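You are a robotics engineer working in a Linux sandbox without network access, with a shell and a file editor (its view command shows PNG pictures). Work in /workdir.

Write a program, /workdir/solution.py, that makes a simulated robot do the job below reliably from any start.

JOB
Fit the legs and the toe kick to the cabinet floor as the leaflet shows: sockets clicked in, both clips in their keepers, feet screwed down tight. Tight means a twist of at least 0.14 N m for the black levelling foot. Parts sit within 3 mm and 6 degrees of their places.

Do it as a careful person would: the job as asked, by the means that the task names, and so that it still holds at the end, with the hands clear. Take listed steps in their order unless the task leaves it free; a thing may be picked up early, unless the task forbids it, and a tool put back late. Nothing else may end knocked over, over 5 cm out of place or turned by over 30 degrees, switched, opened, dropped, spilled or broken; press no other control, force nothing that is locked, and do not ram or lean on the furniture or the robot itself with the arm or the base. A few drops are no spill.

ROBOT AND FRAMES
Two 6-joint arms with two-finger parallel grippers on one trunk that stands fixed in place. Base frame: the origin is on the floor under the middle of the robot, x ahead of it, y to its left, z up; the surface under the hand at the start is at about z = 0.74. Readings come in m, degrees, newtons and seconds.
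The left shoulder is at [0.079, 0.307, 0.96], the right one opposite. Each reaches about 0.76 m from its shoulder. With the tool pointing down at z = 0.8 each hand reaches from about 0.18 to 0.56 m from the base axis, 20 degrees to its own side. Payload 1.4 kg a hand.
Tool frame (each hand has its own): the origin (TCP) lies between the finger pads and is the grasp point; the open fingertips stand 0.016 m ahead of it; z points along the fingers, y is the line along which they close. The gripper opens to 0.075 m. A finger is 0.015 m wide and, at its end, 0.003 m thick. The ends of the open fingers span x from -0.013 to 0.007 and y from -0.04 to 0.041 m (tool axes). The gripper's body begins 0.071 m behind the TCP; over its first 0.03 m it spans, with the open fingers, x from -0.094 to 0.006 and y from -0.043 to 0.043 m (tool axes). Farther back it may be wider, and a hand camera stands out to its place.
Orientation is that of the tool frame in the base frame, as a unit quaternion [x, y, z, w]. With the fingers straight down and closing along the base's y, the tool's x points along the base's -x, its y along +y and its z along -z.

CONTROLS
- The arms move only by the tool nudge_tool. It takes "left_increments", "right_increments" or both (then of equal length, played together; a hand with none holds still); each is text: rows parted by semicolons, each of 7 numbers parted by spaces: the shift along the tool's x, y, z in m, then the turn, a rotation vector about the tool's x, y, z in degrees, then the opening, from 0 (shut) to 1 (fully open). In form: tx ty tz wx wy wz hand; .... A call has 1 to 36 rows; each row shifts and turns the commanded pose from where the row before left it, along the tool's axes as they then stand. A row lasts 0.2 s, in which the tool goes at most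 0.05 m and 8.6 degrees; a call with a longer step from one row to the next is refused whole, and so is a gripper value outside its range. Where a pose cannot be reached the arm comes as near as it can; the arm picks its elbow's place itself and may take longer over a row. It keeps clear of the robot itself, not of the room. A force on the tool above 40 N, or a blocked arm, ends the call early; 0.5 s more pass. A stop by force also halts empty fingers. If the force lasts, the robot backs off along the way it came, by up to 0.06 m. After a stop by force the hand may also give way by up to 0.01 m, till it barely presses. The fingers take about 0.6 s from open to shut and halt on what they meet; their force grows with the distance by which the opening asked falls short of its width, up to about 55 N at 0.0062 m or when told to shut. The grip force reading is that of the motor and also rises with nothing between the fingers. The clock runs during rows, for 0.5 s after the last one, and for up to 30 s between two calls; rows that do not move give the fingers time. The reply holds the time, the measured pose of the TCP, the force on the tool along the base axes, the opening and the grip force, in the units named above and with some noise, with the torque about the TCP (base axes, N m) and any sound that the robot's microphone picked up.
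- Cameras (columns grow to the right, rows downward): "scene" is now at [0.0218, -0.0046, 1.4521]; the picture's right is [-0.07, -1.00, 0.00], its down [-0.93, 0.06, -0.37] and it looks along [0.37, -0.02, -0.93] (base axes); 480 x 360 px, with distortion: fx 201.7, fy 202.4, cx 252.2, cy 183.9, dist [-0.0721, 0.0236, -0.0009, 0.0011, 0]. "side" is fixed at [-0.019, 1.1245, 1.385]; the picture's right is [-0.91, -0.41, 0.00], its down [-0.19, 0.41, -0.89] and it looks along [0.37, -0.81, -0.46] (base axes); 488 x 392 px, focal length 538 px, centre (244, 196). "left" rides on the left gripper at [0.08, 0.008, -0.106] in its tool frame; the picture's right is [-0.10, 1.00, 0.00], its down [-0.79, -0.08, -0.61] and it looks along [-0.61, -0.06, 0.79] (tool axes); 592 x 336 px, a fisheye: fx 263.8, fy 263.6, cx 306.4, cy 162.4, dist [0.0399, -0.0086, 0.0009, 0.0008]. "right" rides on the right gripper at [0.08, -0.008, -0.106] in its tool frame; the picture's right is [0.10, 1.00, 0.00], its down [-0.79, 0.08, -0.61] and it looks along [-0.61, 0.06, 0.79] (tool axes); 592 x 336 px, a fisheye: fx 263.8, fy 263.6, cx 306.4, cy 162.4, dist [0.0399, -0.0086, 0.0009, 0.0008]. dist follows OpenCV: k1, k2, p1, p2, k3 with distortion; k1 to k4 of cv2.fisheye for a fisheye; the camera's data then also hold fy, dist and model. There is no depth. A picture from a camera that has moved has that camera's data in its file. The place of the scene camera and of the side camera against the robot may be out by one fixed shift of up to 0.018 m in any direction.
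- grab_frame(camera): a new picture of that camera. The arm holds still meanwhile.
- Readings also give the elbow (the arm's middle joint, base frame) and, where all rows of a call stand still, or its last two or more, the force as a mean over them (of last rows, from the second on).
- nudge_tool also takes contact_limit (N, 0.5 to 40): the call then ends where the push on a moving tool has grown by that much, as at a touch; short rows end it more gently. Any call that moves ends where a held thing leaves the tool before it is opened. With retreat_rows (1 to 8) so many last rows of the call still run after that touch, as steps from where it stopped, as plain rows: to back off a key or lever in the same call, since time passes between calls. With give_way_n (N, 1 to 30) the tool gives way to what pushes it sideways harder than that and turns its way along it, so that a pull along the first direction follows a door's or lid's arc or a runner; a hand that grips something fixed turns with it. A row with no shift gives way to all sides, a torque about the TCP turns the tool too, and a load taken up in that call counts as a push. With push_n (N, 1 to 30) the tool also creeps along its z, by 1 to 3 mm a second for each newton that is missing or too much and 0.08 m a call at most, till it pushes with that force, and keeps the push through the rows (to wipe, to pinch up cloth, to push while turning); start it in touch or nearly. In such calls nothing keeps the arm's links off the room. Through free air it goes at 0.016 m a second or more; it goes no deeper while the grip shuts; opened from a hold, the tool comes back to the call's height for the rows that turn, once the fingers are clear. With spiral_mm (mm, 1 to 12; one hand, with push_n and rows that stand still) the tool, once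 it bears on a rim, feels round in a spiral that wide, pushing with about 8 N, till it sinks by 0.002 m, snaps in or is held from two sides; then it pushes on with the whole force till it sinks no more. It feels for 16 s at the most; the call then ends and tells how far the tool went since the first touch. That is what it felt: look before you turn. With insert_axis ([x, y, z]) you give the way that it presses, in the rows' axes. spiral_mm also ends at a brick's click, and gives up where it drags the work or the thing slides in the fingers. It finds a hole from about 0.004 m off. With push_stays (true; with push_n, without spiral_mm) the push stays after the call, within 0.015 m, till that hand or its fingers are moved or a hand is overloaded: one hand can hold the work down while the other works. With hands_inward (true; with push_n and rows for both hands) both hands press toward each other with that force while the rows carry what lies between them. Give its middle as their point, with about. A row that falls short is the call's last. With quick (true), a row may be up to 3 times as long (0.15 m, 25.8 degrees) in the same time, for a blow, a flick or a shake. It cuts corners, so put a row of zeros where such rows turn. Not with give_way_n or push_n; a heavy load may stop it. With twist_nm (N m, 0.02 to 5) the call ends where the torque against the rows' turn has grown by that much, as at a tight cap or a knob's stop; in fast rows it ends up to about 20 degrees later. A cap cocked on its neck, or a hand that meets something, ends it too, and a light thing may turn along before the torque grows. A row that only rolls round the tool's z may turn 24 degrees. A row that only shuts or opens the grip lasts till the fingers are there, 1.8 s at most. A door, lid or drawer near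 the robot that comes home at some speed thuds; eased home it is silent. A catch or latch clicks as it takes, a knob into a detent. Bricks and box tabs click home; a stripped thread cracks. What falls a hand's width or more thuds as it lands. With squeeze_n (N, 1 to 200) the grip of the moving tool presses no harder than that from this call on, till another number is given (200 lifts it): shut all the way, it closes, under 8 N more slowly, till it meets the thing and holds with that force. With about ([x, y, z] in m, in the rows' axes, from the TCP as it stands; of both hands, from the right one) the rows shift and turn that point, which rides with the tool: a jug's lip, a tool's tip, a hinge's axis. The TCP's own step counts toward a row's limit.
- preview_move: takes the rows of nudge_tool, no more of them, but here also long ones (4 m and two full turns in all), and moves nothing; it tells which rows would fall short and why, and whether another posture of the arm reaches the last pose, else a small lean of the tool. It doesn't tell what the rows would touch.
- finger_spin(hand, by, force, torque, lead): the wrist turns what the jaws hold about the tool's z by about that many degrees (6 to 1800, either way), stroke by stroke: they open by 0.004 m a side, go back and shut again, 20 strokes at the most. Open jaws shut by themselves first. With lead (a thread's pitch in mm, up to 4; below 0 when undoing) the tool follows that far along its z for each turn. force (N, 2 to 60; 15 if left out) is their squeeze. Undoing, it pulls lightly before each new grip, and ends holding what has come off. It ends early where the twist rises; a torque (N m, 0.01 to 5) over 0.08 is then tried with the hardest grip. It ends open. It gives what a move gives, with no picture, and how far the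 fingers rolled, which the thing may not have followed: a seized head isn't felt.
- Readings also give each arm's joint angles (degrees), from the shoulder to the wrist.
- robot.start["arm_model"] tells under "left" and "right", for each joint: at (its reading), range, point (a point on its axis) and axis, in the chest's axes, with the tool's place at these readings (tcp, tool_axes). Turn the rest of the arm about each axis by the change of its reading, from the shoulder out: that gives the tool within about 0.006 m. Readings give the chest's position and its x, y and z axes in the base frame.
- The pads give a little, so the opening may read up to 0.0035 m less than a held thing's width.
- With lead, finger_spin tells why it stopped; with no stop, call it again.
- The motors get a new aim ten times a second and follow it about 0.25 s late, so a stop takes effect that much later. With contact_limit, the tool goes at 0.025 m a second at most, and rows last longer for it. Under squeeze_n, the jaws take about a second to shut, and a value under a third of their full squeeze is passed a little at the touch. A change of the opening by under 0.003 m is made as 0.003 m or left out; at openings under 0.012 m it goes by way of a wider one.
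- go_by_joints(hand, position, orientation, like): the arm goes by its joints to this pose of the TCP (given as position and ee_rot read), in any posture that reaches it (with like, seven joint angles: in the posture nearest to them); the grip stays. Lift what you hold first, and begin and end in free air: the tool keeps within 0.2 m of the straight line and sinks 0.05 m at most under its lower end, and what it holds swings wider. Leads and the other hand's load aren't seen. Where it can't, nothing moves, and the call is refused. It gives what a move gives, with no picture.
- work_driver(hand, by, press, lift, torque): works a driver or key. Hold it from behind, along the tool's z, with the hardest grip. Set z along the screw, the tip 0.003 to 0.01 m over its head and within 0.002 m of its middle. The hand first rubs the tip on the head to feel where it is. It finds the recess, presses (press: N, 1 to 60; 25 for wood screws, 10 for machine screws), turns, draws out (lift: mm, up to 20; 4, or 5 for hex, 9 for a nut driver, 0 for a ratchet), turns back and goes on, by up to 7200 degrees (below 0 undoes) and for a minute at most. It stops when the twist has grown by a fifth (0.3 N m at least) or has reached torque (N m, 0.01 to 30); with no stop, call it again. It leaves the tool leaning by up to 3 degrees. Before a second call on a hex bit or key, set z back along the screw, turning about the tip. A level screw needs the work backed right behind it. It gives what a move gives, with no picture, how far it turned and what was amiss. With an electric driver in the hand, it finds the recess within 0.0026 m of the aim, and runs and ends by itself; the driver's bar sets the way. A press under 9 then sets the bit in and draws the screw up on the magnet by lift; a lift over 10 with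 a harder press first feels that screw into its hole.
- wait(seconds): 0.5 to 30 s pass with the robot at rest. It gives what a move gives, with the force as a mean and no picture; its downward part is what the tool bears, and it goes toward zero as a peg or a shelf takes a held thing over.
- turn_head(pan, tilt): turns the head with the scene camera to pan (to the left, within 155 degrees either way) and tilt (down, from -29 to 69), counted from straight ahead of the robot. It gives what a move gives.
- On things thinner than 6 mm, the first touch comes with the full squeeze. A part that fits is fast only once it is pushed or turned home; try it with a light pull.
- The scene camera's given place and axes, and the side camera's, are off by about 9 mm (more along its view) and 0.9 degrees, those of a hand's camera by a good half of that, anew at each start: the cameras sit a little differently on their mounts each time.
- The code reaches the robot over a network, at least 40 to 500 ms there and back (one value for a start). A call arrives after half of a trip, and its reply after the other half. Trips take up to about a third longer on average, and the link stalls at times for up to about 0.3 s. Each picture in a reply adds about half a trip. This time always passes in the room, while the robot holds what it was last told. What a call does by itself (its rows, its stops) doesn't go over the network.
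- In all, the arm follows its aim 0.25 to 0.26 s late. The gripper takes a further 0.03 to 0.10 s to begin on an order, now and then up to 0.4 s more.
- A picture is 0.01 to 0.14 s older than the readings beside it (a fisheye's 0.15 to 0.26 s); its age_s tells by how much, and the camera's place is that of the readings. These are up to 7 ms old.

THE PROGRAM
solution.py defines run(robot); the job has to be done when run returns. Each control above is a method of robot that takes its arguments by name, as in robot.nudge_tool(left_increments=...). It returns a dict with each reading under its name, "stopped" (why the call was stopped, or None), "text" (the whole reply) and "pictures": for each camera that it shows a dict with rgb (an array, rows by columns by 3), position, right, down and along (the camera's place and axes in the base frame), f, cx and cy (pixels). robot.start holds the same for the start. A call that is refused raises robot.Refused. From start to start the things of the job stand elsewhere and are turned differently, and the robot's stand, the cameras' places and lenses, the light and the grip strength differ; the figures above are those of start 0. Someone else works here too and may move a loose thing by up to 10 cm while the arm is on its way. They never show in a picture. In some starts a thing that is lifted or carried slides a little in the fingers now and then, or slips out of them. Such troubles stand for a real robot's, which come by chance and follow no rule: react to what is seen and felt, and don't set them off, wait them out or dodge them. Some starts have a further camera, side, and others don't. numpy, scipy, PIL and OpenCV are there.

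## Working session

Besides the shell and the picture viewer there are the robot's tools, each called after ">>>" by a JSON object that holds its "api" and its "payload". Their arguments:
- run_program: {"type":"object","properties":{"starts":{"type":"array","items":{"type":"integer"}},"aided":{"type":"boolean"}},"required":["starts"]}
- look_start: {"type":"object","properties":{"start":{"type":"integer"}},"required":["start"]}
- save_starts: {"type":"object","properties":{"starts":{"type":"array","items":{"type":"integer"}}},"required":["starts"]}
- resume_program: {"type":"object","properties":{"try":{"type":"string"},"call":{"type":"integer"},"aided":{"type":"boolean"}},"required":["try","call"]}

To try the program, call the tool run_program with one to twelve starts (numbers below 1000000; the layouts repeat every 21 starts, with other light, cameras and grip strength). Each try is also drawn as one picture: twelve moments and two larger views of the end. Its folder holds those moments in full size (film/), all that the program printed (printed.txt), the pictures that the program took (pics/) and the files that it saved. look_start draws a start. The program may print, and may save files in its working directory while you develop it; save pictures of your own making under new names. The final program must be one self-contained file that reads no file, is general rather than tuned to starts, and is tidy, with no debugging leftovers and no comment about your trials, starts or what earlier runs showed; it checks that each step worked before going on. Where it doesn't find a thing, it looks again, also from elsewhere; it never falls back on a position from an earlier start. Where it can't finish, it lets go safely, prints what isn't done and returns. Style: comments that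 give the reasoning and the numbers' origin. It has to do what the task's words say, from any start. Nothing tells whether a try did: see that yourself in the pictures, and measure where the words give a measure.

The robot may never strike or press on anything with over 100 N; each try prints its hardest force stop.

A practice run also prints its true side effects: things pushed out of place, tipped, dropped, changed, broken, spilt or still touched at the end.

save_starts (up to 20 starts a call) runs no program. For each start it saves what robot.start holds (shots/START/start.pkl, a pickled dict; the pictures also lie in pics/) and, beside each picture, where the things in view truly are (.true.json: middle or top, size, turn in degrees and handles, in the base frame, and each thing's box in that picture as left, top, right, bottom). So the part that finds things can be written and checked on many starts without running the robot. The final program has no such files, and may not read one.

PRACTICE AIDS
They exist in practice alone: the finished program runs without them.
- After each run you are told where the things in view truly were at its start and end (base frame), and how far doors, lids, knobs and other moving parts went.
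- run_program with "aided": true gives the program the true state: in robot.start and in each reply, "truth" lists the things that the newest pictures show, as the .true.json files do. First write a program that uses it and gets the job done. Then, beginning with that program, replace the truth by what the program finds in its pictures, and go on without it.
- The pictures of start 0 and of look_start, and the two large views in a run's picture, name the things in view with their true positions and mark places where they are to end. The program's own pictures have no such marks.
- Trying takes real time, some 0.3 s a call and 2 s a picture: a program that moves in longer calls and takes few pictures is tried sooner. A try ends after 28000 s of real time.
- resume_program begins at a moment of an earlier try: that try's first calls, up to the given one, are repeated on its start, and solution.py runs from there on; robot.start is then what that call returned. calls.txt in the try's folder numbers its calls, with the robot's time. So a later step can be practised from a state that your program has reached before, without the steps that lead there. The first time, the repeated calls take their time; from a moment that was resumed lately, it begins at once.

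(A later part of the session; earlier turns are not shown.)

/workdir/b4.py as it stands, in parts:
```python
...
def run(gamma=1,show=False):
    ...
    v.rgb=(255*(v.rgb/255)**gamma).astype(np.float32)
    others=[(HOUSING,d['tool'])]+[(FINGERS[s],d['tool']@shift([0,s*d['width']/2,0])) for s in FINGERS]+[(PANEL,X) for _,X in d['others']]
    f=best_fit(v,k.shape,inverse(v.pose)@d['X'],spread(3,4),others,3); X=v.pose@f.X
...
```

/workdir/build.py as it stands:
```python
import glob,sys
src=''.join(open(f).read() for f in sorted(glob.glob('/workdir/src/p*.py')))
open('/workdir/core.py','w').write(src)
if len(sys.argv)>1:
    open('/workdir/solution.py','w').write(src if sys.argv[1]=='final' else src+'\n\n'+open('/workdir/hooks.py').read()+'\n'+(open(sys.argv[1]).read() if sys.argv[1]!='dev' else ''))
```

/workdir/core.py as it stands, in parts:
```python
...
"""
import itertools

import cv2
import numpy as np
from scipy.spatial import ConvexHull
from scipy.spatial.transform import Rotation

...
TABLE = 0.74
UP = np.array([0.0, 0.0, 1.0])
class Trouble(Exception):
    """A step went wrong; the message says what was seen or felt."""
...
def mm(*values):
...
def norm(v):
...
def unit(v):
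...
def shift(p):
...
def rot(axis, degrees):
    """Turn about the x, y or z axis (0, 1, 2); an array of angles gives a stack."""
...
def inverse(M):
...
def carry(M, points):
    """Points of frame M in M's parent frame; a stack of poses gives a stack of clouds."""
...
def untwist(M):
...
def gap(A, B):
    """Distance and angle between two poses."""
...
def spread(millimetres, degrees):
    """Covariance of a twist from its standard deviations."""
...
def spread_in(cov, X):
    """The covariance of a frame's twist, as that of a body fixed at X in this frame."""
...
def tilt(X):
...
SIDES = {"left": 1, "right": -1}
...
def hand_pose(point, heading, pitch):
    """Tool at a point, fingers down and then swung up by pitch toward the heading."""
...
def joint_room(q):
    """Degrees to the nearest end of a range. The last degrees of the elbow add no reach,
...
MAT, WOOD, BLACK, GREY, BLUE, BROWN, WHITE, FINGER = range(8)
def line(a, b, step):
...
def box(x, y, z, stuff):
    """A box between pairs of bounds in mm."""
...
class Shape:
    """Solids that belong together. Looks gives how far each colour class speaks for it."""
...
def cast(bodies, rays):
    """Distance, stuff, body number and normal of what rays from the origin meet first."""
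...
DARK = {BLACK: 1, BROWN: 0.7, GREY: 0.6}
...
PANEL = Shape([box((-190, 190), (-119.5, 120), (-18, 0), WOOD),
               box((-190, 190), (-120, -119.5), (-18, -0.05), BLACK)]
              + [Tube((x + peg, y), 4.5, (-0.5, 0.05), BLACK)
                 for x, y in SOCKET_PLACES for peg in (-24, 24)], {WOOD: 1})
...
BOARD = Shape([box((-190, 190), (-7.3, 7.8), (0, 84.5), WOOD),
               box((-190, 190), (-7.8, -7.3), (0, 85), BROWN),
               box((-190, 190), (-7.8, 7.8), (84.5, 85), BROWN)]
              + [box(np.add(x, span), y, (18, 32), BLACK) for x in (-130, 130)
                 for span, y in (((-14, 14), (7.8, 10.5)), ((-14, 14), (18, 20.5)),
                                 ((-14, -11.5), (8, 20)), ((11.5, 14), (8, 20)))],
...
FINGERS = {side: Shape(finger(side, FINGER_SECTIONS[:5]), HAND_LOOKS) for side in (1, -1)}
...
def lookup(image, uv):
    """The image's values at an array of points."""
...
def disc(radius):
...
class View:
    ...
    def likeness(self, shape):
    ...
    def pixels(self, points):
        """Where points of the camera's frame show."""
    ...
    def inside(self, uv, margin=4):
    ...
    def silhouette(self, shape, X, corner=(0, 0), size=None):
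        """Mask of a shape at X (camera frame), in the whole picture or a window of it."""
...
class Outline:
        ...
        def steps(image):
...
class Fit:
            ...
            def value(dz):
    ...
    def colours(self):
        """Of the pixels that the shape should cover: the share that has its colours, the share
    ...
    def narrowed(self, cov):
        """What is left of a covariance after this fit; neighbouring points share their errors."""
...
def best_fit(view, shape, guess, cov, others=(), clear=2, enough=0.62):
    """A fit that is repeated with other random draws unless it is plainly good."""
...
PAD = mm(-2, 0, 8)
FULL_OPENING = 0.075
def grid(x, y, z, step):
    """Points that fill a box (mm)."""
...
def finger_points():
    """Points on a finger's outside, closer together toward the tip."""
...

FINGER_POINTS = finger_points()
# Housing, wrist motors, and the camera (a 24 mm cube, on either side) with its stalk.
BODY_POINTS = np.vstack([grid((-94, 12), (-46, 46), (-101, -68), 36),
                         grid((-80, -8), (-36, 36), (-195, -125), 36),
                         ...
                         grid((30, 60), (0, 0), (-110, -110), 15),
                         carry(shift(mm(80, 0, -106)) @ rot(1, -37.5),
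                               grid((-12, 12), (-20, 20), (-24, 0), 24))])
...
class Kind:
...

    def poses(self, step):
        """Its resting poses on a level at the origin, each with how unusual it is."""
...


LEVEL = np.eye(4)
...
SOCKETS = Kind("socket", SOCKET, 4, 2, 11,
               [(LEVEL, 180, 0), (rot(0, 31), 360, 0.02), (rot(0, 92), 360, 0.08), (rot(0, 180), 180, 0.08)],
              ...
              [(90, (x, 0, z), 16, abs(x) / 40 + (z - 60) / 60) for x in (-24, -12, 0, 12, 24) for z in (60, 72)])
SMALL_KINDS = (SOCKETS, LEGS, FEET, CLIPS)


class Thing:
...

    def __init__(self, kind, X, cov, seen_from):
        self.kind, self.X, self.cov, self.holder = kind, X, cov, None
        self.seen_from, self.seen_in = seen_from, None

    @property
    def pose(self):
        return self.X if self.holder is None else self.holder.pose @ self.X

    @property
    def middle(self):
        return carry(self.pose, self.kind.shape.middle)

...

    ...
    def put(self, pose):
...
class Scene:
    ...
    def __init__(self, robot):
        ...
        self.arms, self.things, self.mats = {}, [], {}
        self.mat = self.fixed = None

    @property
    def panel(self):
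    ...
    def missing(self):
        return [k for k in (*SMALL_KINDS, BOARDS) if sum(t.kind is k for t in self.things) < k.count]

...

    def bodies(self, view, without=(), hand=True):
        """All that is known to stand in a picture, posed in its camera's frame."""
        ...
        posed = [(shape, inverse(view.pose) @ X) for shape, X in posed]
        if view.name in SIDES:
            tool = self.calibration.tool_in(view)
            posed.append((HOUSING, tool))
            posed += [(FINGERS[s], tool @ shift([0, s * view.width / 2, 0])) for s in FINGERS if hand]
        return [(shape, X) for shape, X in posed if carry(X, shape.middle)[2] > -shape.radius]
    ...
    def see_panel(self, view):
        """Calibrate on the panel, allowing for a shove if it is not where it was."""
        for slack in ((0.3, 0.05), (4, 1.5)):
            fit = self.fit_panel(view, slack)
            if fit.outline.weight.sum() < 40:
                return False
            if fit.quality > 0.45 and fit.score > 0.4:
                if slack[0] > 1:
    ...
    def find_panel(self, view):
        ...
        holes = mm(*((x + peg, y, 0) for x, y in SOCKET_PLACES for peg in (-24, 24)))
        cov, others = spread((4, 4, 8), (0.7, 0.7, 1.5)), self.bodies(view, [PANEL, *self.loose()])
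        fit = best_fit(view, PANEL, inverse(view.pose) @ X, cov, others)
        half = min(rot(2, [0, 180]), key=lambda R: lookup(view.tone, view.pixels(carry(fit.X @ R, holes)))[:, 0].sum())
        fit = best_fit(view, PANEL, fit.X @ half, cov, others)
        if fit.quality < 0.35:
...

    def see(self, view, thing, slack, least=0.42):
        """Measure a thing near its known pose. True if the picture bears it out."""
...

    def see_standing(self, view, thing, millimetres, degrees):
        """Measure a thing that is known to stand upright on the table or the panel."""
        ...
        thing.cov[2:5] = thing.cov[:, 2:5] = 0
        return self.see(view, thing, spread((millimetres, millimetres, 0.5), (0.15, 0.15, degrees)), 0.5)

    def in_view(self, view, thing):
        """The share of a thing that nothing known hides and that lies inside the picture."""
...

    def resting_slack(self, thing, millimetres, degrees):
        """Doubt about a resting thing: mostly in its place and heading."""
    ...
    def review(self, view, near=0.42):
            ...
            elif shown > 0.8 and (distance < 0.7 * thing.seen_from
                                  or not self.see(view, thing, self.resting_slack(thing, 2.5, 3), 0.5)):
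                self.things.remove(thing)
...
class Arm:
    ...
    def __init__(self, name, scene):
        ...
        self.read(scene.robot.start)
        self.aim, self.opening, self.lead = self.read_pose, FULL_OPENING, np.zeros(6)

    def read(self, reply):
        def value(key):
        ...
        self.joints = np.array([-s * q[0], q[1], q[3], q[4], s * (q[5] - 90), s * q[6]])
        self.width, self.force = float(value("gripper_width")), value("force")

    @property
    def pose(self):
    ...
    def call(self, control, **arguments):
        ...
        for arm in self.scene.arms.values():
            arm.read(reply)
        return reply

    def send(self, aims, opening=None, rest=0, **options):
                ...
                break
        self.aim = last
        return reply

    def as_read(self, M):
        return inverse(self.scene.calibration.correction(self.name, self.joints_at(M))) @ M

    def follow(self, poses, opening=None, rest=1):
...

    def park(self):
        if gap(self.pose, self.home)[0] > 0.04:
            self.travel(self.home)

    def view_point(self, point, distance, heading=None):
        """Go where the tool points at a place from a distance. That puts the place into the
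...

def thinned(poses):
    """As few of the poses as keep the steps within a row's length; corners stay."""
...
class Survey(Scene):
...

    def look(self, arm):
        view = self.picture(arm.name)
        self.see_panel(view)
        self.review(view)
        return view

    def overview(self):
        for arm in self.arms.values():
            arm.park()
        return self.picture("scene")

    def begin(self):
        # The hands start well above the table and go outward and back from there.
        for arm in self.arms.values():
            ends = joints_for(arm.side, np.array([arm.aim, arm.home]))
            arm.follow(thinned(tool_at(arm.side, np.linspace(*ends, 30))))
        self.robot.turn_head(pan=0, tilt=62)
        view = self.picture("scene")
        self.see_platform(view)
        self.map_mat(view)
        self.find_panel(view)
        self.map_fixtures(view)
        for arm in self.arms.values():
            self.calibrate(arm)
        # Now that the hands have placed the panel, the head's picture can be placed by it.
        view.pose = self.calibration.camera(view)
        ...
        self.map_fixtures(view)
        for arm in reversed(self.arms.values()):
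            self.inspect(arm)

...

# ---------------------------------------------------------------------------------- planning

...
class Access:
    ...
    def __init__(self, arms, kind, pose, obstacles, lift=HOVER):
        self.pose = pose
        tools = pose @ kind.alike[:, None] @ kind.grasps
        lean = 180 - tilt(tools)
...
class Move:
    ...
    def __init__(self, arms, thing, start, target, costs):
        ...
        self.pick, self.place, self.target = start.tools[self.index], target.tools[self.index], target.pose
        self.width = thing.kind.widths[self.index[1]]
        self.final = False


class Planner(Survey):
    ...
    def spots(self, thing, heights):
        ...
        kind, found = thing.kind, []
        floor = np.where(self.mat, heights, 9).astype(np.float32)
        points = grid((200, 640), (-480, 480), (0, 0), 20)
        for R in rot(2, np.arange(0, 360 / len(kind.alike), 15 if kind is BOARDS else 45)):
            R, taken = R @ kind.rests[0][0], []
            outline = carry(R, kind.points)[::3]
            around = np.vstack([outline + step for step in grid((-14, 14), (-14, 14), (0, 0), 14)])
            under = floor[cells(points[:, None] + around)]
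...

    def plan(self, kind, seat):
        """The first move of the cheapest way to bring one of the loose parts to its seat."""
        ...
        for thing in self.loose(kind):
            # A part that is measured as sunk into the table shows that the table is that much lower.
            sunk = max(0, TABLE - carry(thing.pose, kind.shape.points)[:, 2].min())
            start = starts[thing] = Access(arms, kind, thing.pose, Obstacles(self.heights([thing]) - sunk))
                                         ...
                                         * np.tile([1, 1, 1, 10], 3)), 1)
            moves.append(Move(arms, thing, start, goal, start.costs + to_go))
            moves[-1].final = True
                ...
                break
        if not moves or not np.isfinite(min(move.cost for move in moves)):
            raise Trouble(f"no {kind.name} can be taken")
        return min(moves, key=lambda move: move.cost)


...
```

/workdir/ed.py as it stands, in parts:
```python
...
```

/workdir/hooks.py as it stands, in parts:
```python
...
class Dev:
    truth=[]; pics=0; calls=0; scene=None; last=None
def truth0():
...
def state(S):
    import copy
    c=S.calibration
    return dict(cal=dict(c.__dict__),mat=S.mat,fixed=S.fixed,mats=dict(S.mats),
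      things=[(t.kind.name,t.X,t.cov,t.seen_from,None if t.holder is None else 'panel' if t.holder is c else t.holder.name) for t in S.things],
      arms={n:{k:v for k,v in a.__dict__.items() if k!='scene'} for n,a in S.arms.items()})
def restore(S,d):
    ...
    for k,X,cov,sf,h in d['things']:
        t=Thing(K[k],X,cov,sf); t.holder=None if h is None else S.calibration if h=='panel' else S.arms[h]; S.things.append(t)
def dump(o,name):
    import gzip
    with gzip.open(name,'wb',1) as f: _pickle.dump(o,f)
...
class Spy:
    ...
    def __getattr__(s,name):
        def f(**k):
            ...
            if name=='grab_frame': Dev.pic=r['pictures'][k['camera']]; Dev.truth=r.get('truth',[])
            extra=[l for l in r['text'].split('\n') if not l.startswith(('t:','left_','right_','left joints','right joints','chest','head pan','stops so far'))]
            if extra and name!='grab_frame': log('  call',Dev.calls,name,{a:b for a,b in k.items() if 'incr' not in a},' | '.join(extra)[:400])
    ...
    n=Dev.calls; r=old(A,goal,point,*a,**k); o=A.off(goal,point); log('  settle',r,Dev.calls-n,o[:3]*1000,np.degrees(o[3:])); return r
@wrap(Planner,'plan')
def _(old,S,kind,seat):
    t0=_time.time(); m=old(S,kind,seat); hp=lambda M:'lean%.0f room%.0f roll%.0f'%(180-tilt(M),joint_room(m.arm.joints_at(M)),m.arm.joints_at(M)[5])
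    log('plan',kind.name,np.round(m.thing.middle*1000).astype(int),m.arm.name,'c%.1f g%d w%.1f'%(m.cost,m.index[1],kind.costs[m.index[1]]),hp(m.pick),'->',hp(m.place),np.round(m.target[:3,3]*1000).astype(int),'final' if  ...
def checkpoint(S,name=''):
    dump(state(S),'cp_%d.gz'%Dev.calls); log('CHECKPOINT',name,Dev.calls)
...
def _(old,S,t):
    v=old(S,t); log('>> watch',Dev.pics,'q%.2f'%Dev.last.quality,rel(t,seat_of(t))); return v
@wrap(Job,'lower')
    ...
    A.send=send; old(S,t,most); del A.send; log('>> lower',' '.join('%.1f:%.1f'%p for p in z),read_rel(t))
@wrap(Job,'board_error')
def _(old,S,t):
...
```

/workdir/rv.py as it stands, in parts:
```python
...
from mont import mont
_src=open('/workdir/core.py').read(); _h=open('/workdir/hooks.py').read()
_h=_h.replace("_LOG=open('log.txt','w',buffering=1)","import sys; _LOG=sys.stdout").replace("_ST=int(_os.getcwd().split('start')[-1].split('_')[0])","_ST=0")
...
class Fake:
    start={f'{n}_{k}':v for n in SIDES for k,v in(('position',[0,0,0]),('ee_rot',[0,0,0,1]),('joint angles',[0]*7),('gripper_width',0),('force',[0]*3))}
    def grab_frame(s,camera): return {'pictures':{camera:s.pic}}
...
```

```bash
cd /workdir && cp -r src src_v1 && cat > u3.py <<'E'
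from ed import *
# ---- things
sub('''        self.seen_from, self.seen_in = seen_from, None
''','''        self.seen_from, self.seen_in, self.done = seen_from, None, False
''')
sub('''    def poses(self, step):''','''    def held_as(self, X, width):
        """This kind with only the one grasp in which a hand has it."""
        kind = copy.copy(self)
        kind.grasps, kind.widths, kind.costs = inverse(X)[None], np.array([width]), np.zeros(1)
        return kind

    def poses(self, step):''')
sub('import itertools\n','import copy\nimport itertools\n')
sub('''SMALL_KINDS = (SOCKETS, LEGS, FEET, CLIPS)
''','''SMALL_KINDS = (SOCKETS, LEGS, FEET, CLIPS)
LEAFLET_ORDER = (SOCKETS, LEGS, BOARDS, CLIPS, FEET)
''')
# ---- scene
sub("        self.mat = self.fixed = None\n","        self.mat = self.fixed = None\n        self.snapped = False\n")
sub("for k in (*SMALL_KINDS, BOARDS) if sum","for k in LEAFLET_ORDER if sum")
cut('    def see(self, view, thing, slack','    def see_standing','''    def see(self, view, thing, *slacks, least=0.42):
        """Measure a thing near its known pose. True if the picture bears it out. A wider slack
        is tried unless a narrower one has fitted plainly, and has to fit distinctly better."""
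        guess, best = inverse(view.pose) @ thing.pose, None
        for slack in slacks:
            fit = best_fit(view, thing.kind.shape, guess, thing.cov + slack, self.bodies(view, [thing]), 3)
            # The board is glossy and takes on the colours around it.
            if fit.score > least and fit.support > 15 and fit.colours()[0] > (0.3 if thing.kind is BOARDS else 0.6):
                best, least = (fit, thing.cov + slack), fit.score + 0.05
                if fit.score > 0.68:
                    break
        if best:
            fit, cov = best
            thing.put(view.pose @ fit.X)
            thing.cov = fit.narrowed(cov)
            thing.seen_from, thing.seen_in = norm(fit.X[:3, 3]), view
        return bool(best)

''')
sub("(0.15, 0.15, degrees)), 0.5)","(0.15, 0.15, degrees)), least=0.5)")
sub("self.resting_slack(thing, 2.5, 3), 0.5))","self.resting_slack(thing, 2.5, 3), least=0.5))")
sub('''    def resting_slack(''','''    def has_left(self, view, thing):
        """Whether a thing's place is in plain view and lacks its colour."""
        mask = view.silhouette(thing.kind.shape, inverse(view.pose) @ thing.pose) > 0
        return self.in_view(view, thing) > 0.6 and view.likeness(thing.kind.shape)[mask].mean() < 0.45

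    def resting_slack(''')
sub('''        half = min(rot(2, [0, 180]), key=lambda R: lookup(view.tone, view.pixels(carry(fit.X @ R, holes)))[:, 0].sum())
''','''        if self.calibration.panel is None:
            half = min(rot(2, [0, 180]),
                       key=lambda R: lookup(view.tone, view.pixels(carry(fit.X @ R, holes)))[:, 0].sum())
        else:
            half = min(rot(2, [0, 180]), key=lambda R: gap(X @ R, self.panel)[1])
''')
sub('''        cov, others = spread((4, 4, 8), (0.7, 0.7, 1.5)), self.bodies(view, [PANEL, *self.loose()])''',
    '''        cov, others = spread((4, 4, 8), (0.7, 0.7, 1.5)), self.bodies(view, [PANEL, *self.things])''')
sub('''        """Calibrate on the panel, allowing for a shove if it is not where it was."""
        for slack in ((0.3, 0.05), (4, 1.5)):
            fit = self.fit_panel(view, slack)
            if fit.outline.weight.sum() < 40:
                return False''','''        """Calibrate on the panel, allowing for a shove if it is not where it was.
        None if too little of it can show in this picture."""
        for slack in ((0.3, 0.05), (4, 1.5)):
            fit = self.fit_panel(view, slack)
            if fit.outline.weight.sum() < 40:
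                return None''')
# ---- arm
sub('''        self.aim, self.opening, self.lead = self.read_pose, FULL_OPENING, np.zeros(6)
''','''        self.aim, self.opening, self.lead = self.read_pose, FULL_OPENING, np.zeros(6)
        self.load_width = 0
''')
sub('''float(value("gripper_width")), value("force")
''','''float(value("gripper_width")), value("force")
        self.torque = value("ft_torque")
''')
sub('''            arm.read(reply)
        return reply''','''            arm.read(reply)
        self.scene.snapped |= "snap" in reply["text"]
        return reply''')
sub('''        self.aim = last
        return reply''','''        self.aim = last
        thing = self.load
        if thing and not self.opening and (self.width < self.load_width - 0.008 or "left the tool" in reply["text"]):
            self.scene.things.remove(thing)
            raise Trouble(f"the {thing.kind.name} slipped out of the fingers")
        return reply''')
cut('    def view_point(','def thinned','''    def view_points(self, point, distance, obstacles):
        """Poses at which the tool points at a place from a distance, with their costs and rolls.
        That puts the place into the half of the picture that the fingers leave free."""
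        headings, pitches, nearer = (a.ravel() for a in np.meshgrid(
            np.arange(-180, 180, 15), np.arange(-20, 61, 10), (0, 0.05, 0.1, 0.16)))
        poses = hand_pose(point, headings, pitches) @ shift(np.outer(distance + nearer, -UP))
        q = self.joints_at(poses)
        cost = (pitches / 40) ** 2 + 12 * nearer + np.abs(q[:, 4]) / 60 + np.abs(q[:, 5]) / 200
        fit = np.flatnonzero(joint_room(q) > 6)
        fit = fit[obstacles.level(carry(poses[fit], self.points(FULL_OPENING)), 0.03) == 5]
        return poses[fit], cost[fit], q[fit, 5]


''')
# ---- survey
cut('    def look(self, arm):','    def overview','''    def look(self, arm):
        view = self.picture(arm.name)
        self.see_panel(view)
        self.review(view)
        return view

    def views(self, point, distance, thing=None, count=3):
        """Hand pictures of a place, each from another side, the best first. If a thing is
        given, from where the others hide little of it."""
        obstacles, choices, eyes = Obstacles(self.heights()), [], []
        for arm in self.arms.values():
            poses, costs, _ = arm.view_points(point, distance, obstacles)
            for k in np.argsort(costs)[:40 * (arm.load is None)]:
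                eye = carry(poses[k], CAMERA_PLACE)
                hidden = 0 if thing is None else 1 - self.unhidden(shift(eye), thing, self.standing([thing])).mean()
                choices.append((costs[k] + 6 * hidden + 0.6 * arm.parked, eye, arm, poses[k]))
        for _, eye, arm, pose in sorted(choices, key=lambda choice: choice[0]):
            if len(eyes) < count and all(norm(eye - used) > 0.08 for used in eyes):
                eyes.append(eye)
                arm.travel(pose, FULL_OPENING)
                view = self.picture(arm.name)
                self.see_panel(view)
                yield view

''')
cut('        for arm in reversed(self.arms.values()):\n            self.inspect(arm)','# ---------------------------------------------------------------------------------- planning','''        self.inspect()

    def calibrate(self, arm):
        """Views of the panel with the wrist turned three ways sort out the joints' errors."""
        for roll in (0, 70, -70):
            poses, costs, rolls = arm.view_points(self.panel[:3, 3] + mm(-30, 60 * arm.side, 0), 0.19,
                                                  Obstacles(self.heights()))
            arm.travel(poses[np.argmin(costs + np.abs(rolls - roll) / 15)])
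            view = self.picture(arm.name)
            self.see_fingers(view)
            self.see_panel(view)

    def inspect(self):
        """Take a closer look at what only the head has seen, from the right to the left."""
        for _ in range(14):
            rough = [t for t in self.loose() if t.seen_from > 0.6 and t.kind is not BOARDS]
            if not rough:
                return
            thing = min(rough, key=lambda t: t.middle[1])
            near = [t.middle for t in rough if norm(t.middle - thing.middle) < 0.16]
            for view in self.views(np.mean(near, 0), 0.16, count=1):
                self.review(view)
            thing.seen_from = min(thing.seen_from, 0.59)

    def look_round(self):
        """See from the head what has changed on the table."""
        view = self.overview()
        if not self.see_panel(view):
            self.find_panel(view)
            self.inspect_panel()
        self.things = [t for t in self.things if t.holder is not None or not self.has_left(view, t)]
        if BOARDS in self.missing():
            self.find(view, (BOARDS,), 2)
        self.find(view, SMALL_KINDS, 2)
        self.inspect()

    def inspect_panel(self):
        for _ in self.views(self.panel[:3, 3], 0.19, count=2):
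            pass

    def search(self, kind):
        """Go over the table with the hand cameras until a loose part of this kind shows."""
        places = [p for p in grid((220, 660), (-520, 520), (750, 750), 220) if self.mat[cells(p)]]
        for point in sorted(places, key=lambda p: norm(p - self.last_loss)):
            for view in self.views(point, 0.14, count=1):
                self.review(view)
                if kind is BOARDS:
                    self.find(view, (BOARDS,), 0.6)
            if self.loose(kind):
                return
        raise Trouble(f"no {kind.name} is to be found")


''')
sub("        self.snapped = False\n","        self.snapped, self.last_loss = False, np.array([0.2, 0, TABLE])\n")
sub('''            self.scene.things.remove(thing)
''','''            self.scene.things.remove(thing)
            self.scene.last_loss = self.pose[:3, 3]
''')
sub('''    def park(self):
        if gap(self.pose, self.home)[0] > 0.04:''','''    @property
    def parked(self):
        return gap(self.pose, self.home)[0] < 0.04

    def park(self):
        if not self.parked:''')
cut('    def bodies(self, view','        if view.name in SIDES:\n            tool =','''    def standing(self, without=()):
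        """All that is known, with its pose."""
        posed = [(PLATFORM, LEVEL)] + [(t.kind.shape, t.pose) for t in self.things if t not in without]
        if self.calibration.panel is not None and PANEL not in without:
            posed.append((PANEL, self.panel))
        return posed

    def bodies(self, view, without=()):
        """All that is known to stand in a picture, posed in its camera's frame."""
        posed = [(shape, inverse(view.pose) @ X) for shape, X in self.standing(without)]
''')
sub(" for s in FINGERS if hand]"," for s in FINGERS]")
cut('    def in_view(','    def has_left','''    def unhidden(self, eye, thing, bodies):
        """Which of a thing's points these bodies leave in sight of an eye."""
        points = carry(inverse(eye) @ thing.pose, thing.kind.points)
        return cast([(shape, inverse(eye) @ X) for shape, X in bodies], unit(points))[0] > norm(points) - 0.003

    def in_view(self, view, thing):
        """The share of a thing that nothing known hides and that lies inside the picture."""
        points = carry(inverse(view.pose) @ thing.pose, thing.kind.points)
        bodies = [(shape, view.pose @ X) for shape, X in self.bodies(view, [thing])]
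        return (self.unhidden(view.pose, thing, bodies) & view.inside(view.pixels(points)) & (points[:, 2] > 0)).mean()

''')
sub("FINGER_POINTS = finger_points()\n","FINGER_POINTS = finger_points()\nCAMERA_PLACE = mm(80, 0, -106)\n")
sub("carry(shift(mm(80, 0, -106)) @ rot","carry(shift(CAMERA_PLACE) @ rot")
# ---- planner
sub('''        floor = np.where(self.mat, heights, 9).astype(np.float32)
''','''        floor = np.where(self.mat, heights, 9).astype(np.float32)
        if kind is not BOARDS:
            for seat in self.seats(SOCKETS):
                stamp(floor, Shape([box((-50, 50), (-40, 40), (0, 99), BLACK)], DARK), self.panel @ seat)
            stamp(floor, BOARD, self.panel @ self.seats(BOARDS)[0])
''')
sub('''    def plan(self, kind, seat):''','''    def access(self, thing):
        """The grasps of a loose part where it lies."""
        # A part that is measured as sunk into the table shows that the table is that much lower.
        sunk = max(0, TABLE - carry(thing.pose, thing.kind.points)[:, 2].min())
        start = Access(self.arms.values(), thing.kind, thing.pose, Obstacles(self.heights([thing]) - sunk))
        # A hand that already hovers over a part keeps to its plan unless another is far better.
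        for costs, tools, arm in zip(start.costs, start.tools, self.arms.values()):
            costs += np.minimum(norm((shift(HOVER * UP) @ tools - arm.pose)[:, :3].reshape(-1, 12)
                                     * np.tile([1, 1, 1, 10], 3)), 1)
        return start

    def plan_aside(self, thing):
        """The cheapest move of a part, loose or held, to some free spot near it."""
        arm, heights = thing.holder, self.heights([thing])
        arms = [arm] if arm else list(self.arms.values())
        kind = thing.kind.held_as(thing.X, arm.load_width) if arm else thing.kind
        start, obstacles, moves = None if arm else self.access(thing), Obstacles(heights), []
        for X in self.spots(thing, heights):
            stage = Access(arms, kind, X, obstacles)
            costs = stage.costs + kind.costs + 5 * norm(X[:3, 3] - thing.middle) + (0 if arm else start.costs)
            moves.append(Move(arms, thing, start or stage, stage, costs))
        return cheapest(moves, f"there is no way to put the {kind.name} aside")

    def in_the_way(self, kind, seat):
        """A loose part that lies on a seat or within a finger's breadth of it, if any."""
        place = cKDTree(carry(self.panel @ seat, kind.points)[:, :2])
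        return next((thing for thing in self.loose() if thing.kind is not kind
                     and place.query(carry(thing.pose, thing.kind.points)[:, :2])[0].min() < 0.015), None)

    def plan(self, kind, seat):''')
cut('''            # A part that is measured as sunk into the table shows that the table is that much lower.
            sunk = max(0, TABLE - carry(thing.pose, kind.shape''','            moves.append(Move(arms, thing, start, goal','''            start = starts[thing] = self.access(thing)
''')
sub('''        if not moves or not np.isfinite(min(move.cost for move in moves)):
            raise Trouble(f"no {kind.name} can be taken")
        return min(moves, key=lambda move: move.cost)
''','''        return cheapest(moves, f"no {kind.name} can be taken")
''')
sub('''        self.width = thing.kind.widths[self.index[1]]
        self.final = False
''','''        self.width, self.final = start.widths[self.index[1]], False


def cheapest(moves, complaint):
    if not any(np.isfinite(move.cost) for move in moves):
        raise Trouble(complaint)
    return min(moves, key=lambda move: move.cost)
''')
sub("        self.pose = pose\n        tools =","        self.pose, self.widths = pose, kind.widths\n        tools =")
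sub("import ConvexHull\n","import ConvexHull, cKDTree\n")
E
python3 u3.py
cat > src/p9_job.py <<'E'


# ---------------------------------------------------------------------------------- handling

class Handler(Planner):
    """Taking, carrying and putting down."""

    def approach(self, plan):
        """Hover, look and plan anew, until a picture from right above bears the plan out."""
        view = None
        for _ in range(8):
            move = plan()
            hover = shift(HOVER * UP) @ move.pick
            distance, angle = gap(move.arm.pose, hover)
            if view is not None and move.thing.seen_in is view and distance < 0.02 and angle < 20:
                return move
            move.arm.travel(hover, FULL_OPENING)
            count = len(self.loose(move.thing.kind))
            view = self.look(move.arm)
            if len(self.loose(move.thing.kind)) < count and move.thing.kind in self.missing():
                self.last_loss = move.thing.middle
                raise Trouble(f"a {move.thing.kind.name} is no longer where it was")
        raise Trouble(f"no good view of a {move.thing.kind.name}")

    def grasp(self, move, lift=HOVER):
        arm, thing = move.arm, move.thing
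        obstacles = Obstacles(self.heights([thing]))
        # As wide as the things around allow; the robot judges its way by the present opening.
        openings = np.minimum(move.width + GAPE * np.array([2.5, 2, 1.5, 1]), FULL_OPENING)
        levels = [min(3, arm.clearance(move.pick[None], w, obstacles)[0]) for w in openings]
        arm.send([], openings[np.argmax(levels)], rest=2)
        # The tool rests up to a centimetre off its aim, so it settles before the tips pass the top.
        above = 0.006 + carry(thing.pose, thing.kind.points)[:, 2].max() - carry(move.pick, FINGER_POINTS)[:, 2].min()
        arm.settle(shift(above * UP) @ move.pick, within=0.002, degrees=2, tries=3)
        arm.settle(shift(above / 2 * UP) @ move.pick, tries=1)
        arm.settle(move.pick, within=0.0015, degrees=1.5, tries=4)
        arm.send([], 0, rest=2, squeeze_n=200)
        if abs(arm.width - move.width + 0.0015) > 0.005:
            raise Trouble(f"the fingers closed to {arm.width:.3f} m on the {thing.kind.name}")
        # The pads centre the part and square it up, but leave it free to turn about their line.
        thing.holder, thing.X, arm.load_width = arm, inverse(move.pick) @ thing.pose, move.width
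        thing.cov = spread_in(spread((1.5, 0.7, 1.5), (1.5, 2, 3)), shift(-PAD) @ thing.X)
        if thing.kind is BOARDS:
            # From within its own plane the camera cannot tell the board's height and slope.
            thing.cov = spread_in(spread((0.5, 0.7, 0.5), (0.7, 0.2, 2)), shift(-PAD) @ thing.X)
        arm.follow([shift(h * lift * UP) @ arm.pose for h in (0.2, 0.5, 1)], rest=0)

    def watch(self, thing):
        """Measure panel and held part in one picture; the part may have slid in the fingers."""
        view = self.picture(thing.holder.name)
        panel_seen = self.see_panel(view)
        slacks = [spread(0.2, 0.15), spread((0.2, 1, 0.2), (3, 0.2, 3))] if thing.kind is BOARDS else \
            [spread((0.5, 0.3, 0.5), (0.5, 1, 0.5)), spread((4, 1, 4), (3, 12, 3))]
        if not self.see(view, thing, *(spread_in(slack, shift(-PAD) @ thing.X) for slack in slacks)):
            raise Trouble(f"the {thing.kind.name} is not in the fingers as it should be")
        return panel_seen

    def holding_at(self, thing, target):
        """The tool's pose, near its present one, that brings its load to a target."""
        tools = target @ thing.kind.alike @ inverse(thing.X)
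        return min(tools, key=lambda M: gap(M, thing.holder.pose)[1])

    def let_go(self, thing, holder):
        arm = thing.holder
        arm.send([], arm.load_width + GAPE, rest=3)
        thing.hand_to(holder)
        thing.cov = thing.cov + spread(1.5, 1.5)
        self.withdraw(arm)

    def withdraw(self, arm):
        arm.follow([shift(h * UP) @ arm.pose for h in (0.01, 0.025, HOVER)], rest=2)

    def lower(self, thing, most):
        """Go down in small steps until the thing is felt to stand."""
        arm, borne = thing.holder, []
        for _ in range(int(most / 0.002)):
            arm.send([shift(-0.002 * UP) @ arm.aim], rest=2)
            borne.append(arm.force[2])
            # The first step only turns the joints' friction round.
            if borne[-1] > min(borne[1:], default=np.inf) + (7 if thing.kind is BOARDS else 4):
                return

    def set_down(self, move):
        arm, thing, height = move.arm, move.thing, 0.008
        arm.travel(shift(0.025 * UP) @ move.place)
        try:
            self.watch(thing)
        except Trouble:
            # How it hangs is not known then, so the feeling for the table starts higher up.
            height = 0.025
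        arm.settle(shift(height * UP) @ self.holding_at(thing, move.target), thing.tip, 0.003, 2, tries=2)
        self.lower(thing, height + 0.014)
        self.let_go(thing, None)

    def bring(self, kind, seat):
        """Take a part and carry it over its seat, if need be putting it down on the way."""
        for _ in range(5):
            other = self.in_the_way(kind, seat)
            if not self.loose(kind):
                self.search(kind)
            move = self.approach(lambda: self.plan_aside(other) if other in self.things
                                 else self.plan(kind, self.panel @ seat))
            self.grasp(move)
            if move.final:
                move.arm.travel(shift((kind.stroke + 0.025) * UP) @ move.place)
                return move.thing
            self.set_down(move)
        raise Trouble(f"the {kind.name} cannot be brought to its seat")


# ----------------------------------------------------------------------------------- fitting

# Of the foot's thread, from its fall per turn.
PITCH = 0.0025
# N m as read. The joints' friction may make up half of it, which leaves well over 0.14.
TIGHT = 0.45
# The opening in which the fingers pass round the foot's disc.
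ROUND_THE_FOOT = 0.064


class Sweep:
    """The longest clockwise turn about a seat's axis that an arm can make with a grasp."""

    STEP = 7.5

    def __init__(self, arm, seat, grasp, obstacles, start=None):
        self.arm, self.seat, self.grasp = arm, seat, grasp
        headings = (start or 0) - np.arange(0, 720, self.STEP)
        tools = self.pose(headings, 0.003)
        room = np.minimum(joint_room(arm.joints_at(tools)), joint_room(arm.joints_at(shift(0.025 * UP) @ tools)))
        free = room > 4
        free[free] = arm.clearance(tools[free], ROUND_THE_FOOT, obstacles) >= 2
        free[0] |= start is not None
        runs = [list(run) for ok, run in itertools.groupby(range(len(free)), free.__getitem__) if ok]
        self.headings = headings[max(runs, key=len, default=[0]) if start is None else runs[0]]
        # Strokes for the thread's 3.6 turns, and a leaning tool is less exact.
        self.cost = 1300 / (np.ptp(self.headings) + 1) + ((180 - tilt(grasp)) / 25) ** 2 + 2 * arm.parked

    def pose(self, heading, height):
        return shift(height * UP) @ self.arm.scene.panel @ self.seat @ rot(2, heading) @ self.grasp

    def heading(self, near):
        """The heading that the tool has reached."""
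        turn = self.arm.pose @ inverse(self.pose(near, 0))
        return near + np.degrees(untwist(turn)[5])


class Fitter(Handler):
    """The leaflet's steps. A seat is a pose in the panel's frame."""

    def line_up(self, thing, target, height, within, degrees=1.0):
        """Bring a held part to a height over a target in the panel's frame."""
        arm = thing.holder
        if not self.watch(thing):
            raise Trouble("the panel is not where it was")
        goal = self.holding_at(thing, self.panel @ target)
        if joint_room(arm.joints_at(goal)) < -1.5 or not arm.clearance(
                (shift(0.003 * UP) @ goal)[None], arm.width, Obstacles(self.heights()))[0]:
            raise Trouble(f"as the {thing.kind.name} sits in the fingers, it cannot be fitted")
        arm.settle(shift(height * UP) @ goal, thing.tip, within, degrees, tries=5)
        arm.anchor(shift(height * UP) @ goal)
        return goal

    def enter(self, thing, seat, stir, depth=0.009):
        """Get a part's tip into the mouth of its seat, and to some depth."""
        arm, stroke = thing.holder, thing.kind.stroke
        self.line_up(thing, seat, stroke + 0.007, 0.002)
        for offset in mm((0, 0, 0), (0, 0, 0), (0, 1.5, 0), (0, -1.5, 0), (1.5, 0, 0), (-1.5, 0, 0)):
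            goal = self.line_up(thing, seat @ shift(offset), stroke + 0.0025, 0.0008)

            def at(depth):
                return shift((stroke - depth) * UP) @ goal

            # The tip rests on the rim and is pushed sideways all round, under a load that eases
            # and grows again: at some moment it slides, and drops in. Stir is that push in N.
            k = np.arange(28 * (stir > 0))
            down, side = np.interp(k, (0, 17, 27), (7, 2, 7)), np.interp(k, (0, 6, 21, 27), (0.4, 1, 0.9, 0.3)) * stir
            circling = [(at(0), (s * np.cos(a), s * np.sin(a), -f)) for a, s, f in zip(np.radians(60) * k, side, down)]
            arm.work(thing.tip, [(at(0), 0 * UP), (at(0.0015), 0 * UP)] + circling
                     + [(at(depth * share), -3 * UP) for share in (1 / 3, 2 / 3, 1)])
            if -arm.off(at(depth), thing.tip)[2] < min(0.003, depth / 2):
                return goal
            arm.work(thing.tip, [(at(-h), 0 * UP) for h in (0, 0.003, 0.006)])
        raise Trouble(f"the {thing.kind.name} does not find its seat")

    def push_home(self, thing, goal, force):
        """Press ever harder until a snap is heard or the force is reached, then ease off."""
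        arm, depth = thing.holder, thing.kind.stroke - 0.009
        moves = [(shift(h * UP) @ goal, -3 * UP) for h in np.linspace(depth, 0, 2 + int(depth / 0.006))]
        reached = 3
        for asked in range(min(force, 18), 55, 6):
            reply = arm.work(thing.tip, moves + [(goal, -f * UP) for f in np.arange(reached, asked + 1, 3)])
            moves, reached = [], asked
            if self.snapped or reply["short"] or arm.force[2] > force:
                break
        arm.work(thing.tip, [(goal, -f * UP) for f in np.linspace(reached, 2, 5)])

    def fit_socket(self, seat):
        socket = self.bring(SOCKETS, seat)
        self.snapped = False
        self.push_home(socket, self.enter(socket, seat, 3.5), 33)
        if not self.snapped:
            raise Trouble("the socket does not click in")
        self.let_go(socket, self.calibration)

    def fit_leg(self, seat):
        leg = self.bring(LEGS, seat)
        self.snapped = False
        self.push_home(leg, self.enter(leg, seat, 0), 9)
        self.let_go(leg, self.calibration)

    def fit_board(self, seat):
        """Nothing guides the board, so it is lined up by sight alone; check_board has the last word."""
        near = [t for t in self.loose(BOARDS) if gap(t.pose, self.panel @ seat)[0] < 0.02
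                and gap(t.pose, self.panel @ seat)[1] < 6]
        if near:
            # Lifted only a little, it may even have a clip in a keeper.
            move = self.approach(lambda: self.plan(BOARDS, self.panel @ seat))
            self.grasp(move, 0.01)
        board, height = (move.thing, 0.005) if near else (self.bring(BOARDS, seat), 0.008)
        self.line_up(board, seat, height, 0.002)
        self.line_up(board, seat, height, 0.0004, 0.15)
        self.lower(board, 0.022)
        self.let_go(board, self.calibration)

    def fit_clip(self, seat):
        """Slide the ring down its leg; if the tongue lands on the keeper's rim, turn a little."""
        clip = self.bring(CLIPS, seat)
        arm, goal = clip.holder, self.enter(clip, seat, 2.5)
        arm.work(clip.tip, [(shift(h * UP) @ goal, -UP) for h in (0.045, 0.035, 0.025, 0.017)], rest=0)
        for turn in (0, 2, -2, 4, -4):
            turned = goal @ clip.X @ rot(2, turn) @ inverse(clip.X)
            arm.work(clip.tip, [(shift(h * UP) @ turned, -f * UP)
                                for h, f in ((0.015, 0), (0.011, 1), (0.008, 1), (0.005, 1), (0.002, 2), (0, 3))], rest=2)
            if -arm.off(goal, clip.tip)[2] < 0.004:
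                return self.let_go(clip, self.calibration)
            arm.work(clip.tip, [(shift(h * UP) @ turned, 0 * UP) for h in (0.01, 0.016)])
        self.in_seat(BOARDS, self.seats(BOARDS)[0]).done = False
        raise Trouble("the clip's tongue does not go into its keeper")

    def fit_foot(self, seat):
        """Set the stud into the leg, where it sinks 5.5 mm, and start the thread."""
        foot = self.bring(FEET, seat)
        arm, goal = foot.holder, self.enter(foot, seat, 2.5, 0.005)
        sweep = Sweep(arm, seat, inverse(self.panel @ seat) @ goal, Obstacles(self.heights()), start=0)
        height = FEET.stroke - 0.0055
        foot.holder, foot.X = self.calibration, shift(height * UP) @ seat
        self.stroke(foot, sweep, 4)

    # -- screwing

    def stroke(self, foot, sweep, push):
        """Turn the foot through a sweep, and open. True if it came tight."""
        arm, first, last = sweep.arm, sweep.headings[0], sweep.headings[-1]
        tip, start, now = carry(inverse(sweep.grasp), 0 * UP), foot.X[2, 3] - sweep.seat[2, 3], first

        def at(heading):
            return sweep.pose(heading, max(0, start - (first - heading) / 360 * PITCH))

        tight = False
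        # The thread ends abruptly. The pads, squeezing 14 N, slip at about 0.5 N m and so spare
        # it; the stop on twist, which friction can also set off, keeps the slipping short.
        for limit in (0.06, 0.12, 0.25):
            way = np.linspace(now, last, 2 + int(abs(now - last) / Sweep.STEP))
            reply = arm.work(tip, [(at(p), -push * UP) for p in way], 0, twist_nm=limit, squeeze_n=14)
            now = sweep.heading((first + last) / 2)
            if arm.width < FEET.widths[0] - 0.008:
                break
            tight = (reply["short"] or arm.torque[2] > 0.2) and self.tighten(arm, tip, at, now)
            if tight or not reply["short"]:
                break
        arm.work(tip, [(at(now), 0 * UP)] * (not tight), ROUND_THE_FOOT, rest=3)
        foot.X = inverse(self.panel) @ at(now) @ inverse(sweep.grasp)
        return tight

    def tighten(self, arm, tip, at, now):
        """Turn on in small steps, gripping harder. Against the thread's end each degree adds
        about 0.1 N m. True once the twist stays at TIGHT over two readings."""
        for turn in np.arange(1.5, 14, 1.5):
            arm.work(tip, [(at(now - turn), -UP)], 0, rest=2, squeeze_n=28)
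            if arm.torque[2] > TIGHT:
                arm.send([], rest=3)
                if arm.torque[2] > TIGHT:
                    return True
        return False

    def screw_down(self, foot, seat):
        obstacles = Obstacles(self.heights([foot]))
        sweep = min((Sweep(arm, seat, grasp, obstacles) for arm in self.arms.values()
                     for grasp in FEET.grasps[tilt(FEET.grasps) > 125]), key=lambda sweep: sweep.cost)
        arm, first, tip = sweep.arm, sweep.headings[0], carry(inverse(sweep.grasp), 0 * UP)
        if len(sweep.headings) < 3:
            raise Trouble("no hand can turn the foot")
        for other in self.arms.values():
            if norm(other.pose[:3, 3] - foot.middle) < 0.03:
                self.withdraw(other)
        arm.travel(sweep.pose(first, 0.04), FULL_OPENING)
        seen, turned = np.inf, 360
        for count in range(int(2500 / np.ptp(sweep.headings))):
            if turned > 180:
                # A look now and then tells whether the thread draws the foot down as it should.
                self.measure(foot, self.picture(arm.name))
                height = foot.X[2, 3] - seat[2, 3]
                if height > 0.012 or norm((foot.X - seat)[:2, 3]) > 0.005:
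                    foot.hand_to(None)
                    raise Trouble("the foot is not in its leg")
                turned = 0
            height = max(0, foot.X[2, 3] - seat[2, 3])
            if not count:
                arm.settle(sweep.pose(first, height + 0.018), tip, 0.002, 2, tries=2)
            arm.settle(sweep.pose(first, height), tip, tries=3)
            arm.anchor(sweep.pose(first, height))
            arm.send([], 0, rest=2, squeeze_n=14)
            if self.stroke(foot, sweep, 2):
                return self.withdraw(arm)
            height, now = max(0, foot.X[2, 3] - seat[2, 3]), sweep.heading(sweep.headings.mean())
            arm.work(tip, [(sweep.pose(p, height), 0 * UP) for p in np.linspace(now, first, 2 + int((first - now) / Sweep.STEP))])
            turned += first - now
        raise Trouble("the foot does not come tight")

    # -- checking

    def in_seat(self, kind, seat):
        return next((thing for thing in self.things if thing.kind is kind and thing.holder is self.calibration
                     and norm((thing.X - seat)[:2, 3]) < 0.04), None)

    def measure(self, thing, view):
        """Measure a fitted part against the panel."""
        return self.see_panel(view) and self.see(view, thing, spread(1, 1), spread(4, 6), least=0.45)

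    def check(self, thing, seat):
        """See that a part is in its place, with some margin on the 3 mm and 6 degrees allowed."""
        def pictures():
            # The hand that has just let go sees it from above, unless the board is in the way.
            for arm in self.arms.values():
                if norm(arm.pose[:3, 3] - thing.middle) < 0.1 and thing.kind is not CLIPS:
                    view = self.picture(arm.name)
                    yield view
            yield from self.views(thing.middle, 0.09, thing)

        seen = 0
        for view in pictures():
            if self.measure(thing, view):
                X = min(inverse(seat) @ thing.X @ thing.kind.alike, key=lambda X: gap(X, LEVEL)[1])
                angle = tilt(X) if thing.kind is FEET else gap(X, LEVEL)[1]
                if norm(carry(X, thing.kind.shape.middle) - thing.kind.shape.middle) < 0.0026 and angle < 5:
                    return
                seen += 1
        thing.hand_to(None)
        if not seen:
            self.things.remove(thing)
        raise Trouble(f"the {thing.kind.name} is not in its place")

    def check_board(self, board, seat):
        """Look at both ends of the board. The tongues have 1.5 mm of play in the keepers."""
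        for end in mm((-130, -80, 30), (130, -80, 30)):
            if not any(self.see_standing(view, board, 0.3, 0.1) or self.see_standing(view, board, 6, 3)
                       for view in self.views(carry(self.panel, end), 0.1, count=2)):
                self.things.remove(board)
                raise Trouble("the toe kick is not where it was put")
        keepers = mm((-130, 14, 0), (130, 14, 0))
        if (np.abs(carry(board.X, keepers) - carry(seat, keepers))[:, :2] < [0.0014, 0.0011]).all():
            board.done = True
        else:
            board.hand_to(None)


# --------------------------------------------------------------------------------------- job

class Job(Fitter):
    def open_steps(self):
        """The seats whose part is not yet fitted and checked, in the leaflet's order. Far seats
        come first, as the hand has to lean over the near ones to reach them."""
        return [(kind, seat) for kind in LEAFLET_ORDER
                for seat in sorted(self.seats(kind), key=lambda X: -(self.panel @ X)[0, 3])
                if not getattr(self.in_seat(kind, seat), "done", False)]

    def step(self, kind, seat):
        if self.in_seat(kind, seat) is None:
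            {SOCKETS: self.fit_socket, LEGS: self.fit_leg, BOARDS: self.fit_board,
             CLIPS: self.fit_clip, FEET: self.fit_foot}[kind](seat)
        thing = self.in_seat(kind, seat)
        if kind is BOARDS:
            return self.check_board(thing, seat)
        if kind is FEET:
            self.screw_down(thing, seat)
        self.check(thing, seat)
        thing.done = True

    def free_hands(self):
        """Open empty hands before they move, and take stock before a held part is put down."""
        for arm in self.arms.values():
            if arm.load is None and not arm.opening:
                arm.send([], max(arm.width + GAPE, 0.04), rest=3)
        self.look_round()
        for arm in self.arms.values():
            if arm.load:
                self.set_down(self.plan_aside(arm.load))

    def work(self):
        """Go on with the first open step; after a mishap take stock and try again."""
        setbacks, left, upset = 0, np.inf, False
        while self.open_steps() and setbacks < 8:
            setbacks = 0 if len(self.open_steps()) < left else setbacks + 1
            left = min(left, len(self.open_steps()))
            try:
                if upset:
                    self.free_hands()
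                upset = False
                self.step(*self.open_steps()[0])
            except Trouble as trouble:
                self.note(trouble)
                upset = True

    def note(self, trouble):
        print(f"Setback: {trouble}.")


def run(robot):
    job = Job(robot)
    job.begin()
    job.work()
    for arm in job.arms.values():
        arm.park()
E
python3 - <<'E'
import re
s=open('/workdir/hooks.py').read()
s=s.replace("things=[(t.kind.name,t.X,t.cov,t.seen_from,None if t.holder is None else 'panel' if t.holder is c else t.holder.name) for t in S.things],","things=[(t.kind.name,t.X,t.cov,t.seen_from,None if t.holder is None else 'panel' if t.holder is c else t.holder.name) for t in S.things],done=[t.done for t in S.things],")
s=s.replace("S.things.append(t)\n","S.things.append(t)\n    for t,x in zip(S.things,d.get('done',[])): t.done=x\n")
s=s.replace("('gripper_width',0),","('gripper_width',0),('ft_torque',[0]*3),")
s=s[:s.index("@wrap(Job,'board_error')")]
s=s.replace("""    v=old(S,t); log('>> watch',Dev.pics,'q%.2f'%Dev.last.quality,rel(t,seat_of(t))); return v""","""    try: return old(S,t)
    finally: log('>> watch',Dev.pics,'q%.2f'%Dev.last.quality,rel(t,seat_of(t)))""")
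s=s.replace("""@wrap(Planner,'plan')
def _(old,S,kind,seat):
    t0=_time.time(); m=old(S,kind,seat);""","""def _planned(old,S,*a):
    t0=_time.time(); m=old(S,*a); kind=m.thing.kind;""")
s=s.replace("def checkpoint(S","wrap(Planner,'plan')(_planned); wrap(Planner,'plan_aside')(_planned)\ndef checkpoint(S")
s=s.replace("            extra=[l for","            if name!='grab_frame': Dev.t=r.get('t',0)\n            extra=[l for").replace("truth=[]; pics=0;","t=0; truth=[]; pics=0;")
s+='''@wrap(Job,'step')
def _(old,S,kind,seat):
    checkpoint(S); log('== STEP',kind.name,np.round((S.panel@seat)[:2,3]*1000),'call',Dev.calls,'t%.0f'%Dev.t,'cpu%.0f'%_time.process_time()); old(S,kind,seat)
    t=S.in_seat(kind,seat); log('== result',kind.name,t and t.done,t and rel(t,seat))
@wrap(Job,'note')
def _(old,S,trouble):
    log('!! TROUBLE',trouble,'call',Dev.calls,'pic',Dev.pics,' '.join(f.name for f in _tb.extract_tb(trouble.__traceback__) if f.name not in('_','<lambda>','_planned'))); checkpoint(S); old(S,trouble)
    Dev.troubles=getattr(Dev,'troubles',0)+1
    if Dev.troubles>=MAX_TROUBLES: raise RuntimeError('too many troubles')
MAX_TROUBLES=7
@wrap(Job,'begin')
def _(old,S):
    old(S); tr=truth0(); dump(state(S),'survey.gz'); log('== survey',panel_versus(S,tr),len(S.things),[k.name for k in S.missing()],'; '.join(versus(t,tr) for t in S.things))
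@wrap(Job,'stroke')
def _(old,S,foot,sweep,push):
    r=old(S,foot,sweep,push); log('>> stroke',sweep.arm.name,sweep.headings[[0,-1]],'lean%.0f'%(180-tilt(sweep.grasp)),r,'h%.1f'%((foot.X-sweep.seat)[2,3]*1000)); return r
@wrap(Job,'measure')
def _(old,S,t,v):
    r=old(S,t,v); log('>> measure',Dev.pics,r,'q%.2f'%Dev.last.quality,rel(t,seat_of(t))); return r
@wrap(Job,'check_board')
def _(old,S,t,seat):
    old(S,t,seat); log('>> check_board',t.done,rel(t,seat))
@wrap(Job,'grasp')
def _(old,S,m,*a):
    old(S,m,*a); log('>> grasped',m.thing.kind.name,'w%.1f'%(m.arm.width*1000),'call',Dev.calls)
_run=run
run=guarded(_run)
def go_on(robot,name,call):
    S=resumed(robot,name,call); S.work()
    for arm in S.arms.values(): arm.park()
'''
open('/workdir/hooks.py','w').write(s)
s=open('/workdir/rv.py').read().replace("('gripper_width',0),","('gripper_width',0),('ft_torque',[0]*3),")
open('/workdir/rv.py','w').write(s)
E
cat > e6.py <<'E'
@guarded
def run(robot):
    S=resumed(robot,'028_start8',417)
    for t in S.things: t.done=t.holder is S.calibration
    S.work()
    for arm in S.arms.values(): arm.park()
E
python3 build.py e6.py; python3 -m pyflakes core.py 2>&1 | head; python3 -c "import core"; python3 tp.py 019_start8
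```

```text
python3.13: No module named pyflakesTraceback (most recent call last):
  File "/workdir/u3.py", line 127, in <module>
    cut('        for arm in reversed(self.arms.values()):\n            self.inspect(arm)','# ---------------------------------------------------------------------------------- planning','''        self.inspect()
    ~~~^^^^^^^^^^^^^^^^^^^^^^^^^^^^^^^^^^^^^^^^^^^^^^^^^^^^^^^^^^^^^^^^^^^^^^^^^^^^^^^^^^^^^^^^^^^^^^^^^^^^^^^^^^^^^^^^^^^^^^^^^^^^^^^^^^^^^^^^^^^^^^^^^^^^^^^^^^^^^^^^^^^^^^^^^^^^^^^^^^^^^^^^^^^^^^^^^^^^^^^^^^^^
    
    
    ...<50 lines>...
    
    
    ''')
    ^^^^
  File "/workdir/ed.py", line 10, in cut
    s=open(fs[0]).read(); i=s.index(a); j=len(s) if b is None else s.index(b,i+1); open(fs[0],'w').write(s[:i]+new+s[j:])
                                                                   ~~~~~~~^^^^^^^
ValueError: substring not found
Traceback (most recent call last):
  File "/workdir/tp.py", line 1, in <module>
    from rv import *
  File "/workdir/rv.py", line 8, in <module>
    exec(compile(_src,'core.py','exec')); exec(compile(_h,'hooks.py','exec'))
                                          ~~~~^^^^^^^^^^^^^^^^^^^^^^^^^^^^^^^
  File "hooks.py", line 93, in <module>
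    log('plan',kind.name,np.round(m.thing.middle*1000).astype(int),m.arm.name,'c%.1f g%d w%.1f'%(m.cost,m.index[1],kind.costs[m.index[1]]),hp(m.pick),'->',hp(m.place),np.round(m.target[:3,3]*1000).astype(int),'final' if m.final else 'STAGE','%.1fs'%(_time.time()-t0)); return m
                                ^^^^^^^^^^^^^^^^^^^^^^^^^^^^^^^^^^^^
  File "hooks.py", line 61, in deco
    old=getattr(cls,name); setattr(cls,name,lambda *a,**k:g(old,*a,**k))
AttributeError: type object 'Planner' has no attribute 'plan_aside'
```

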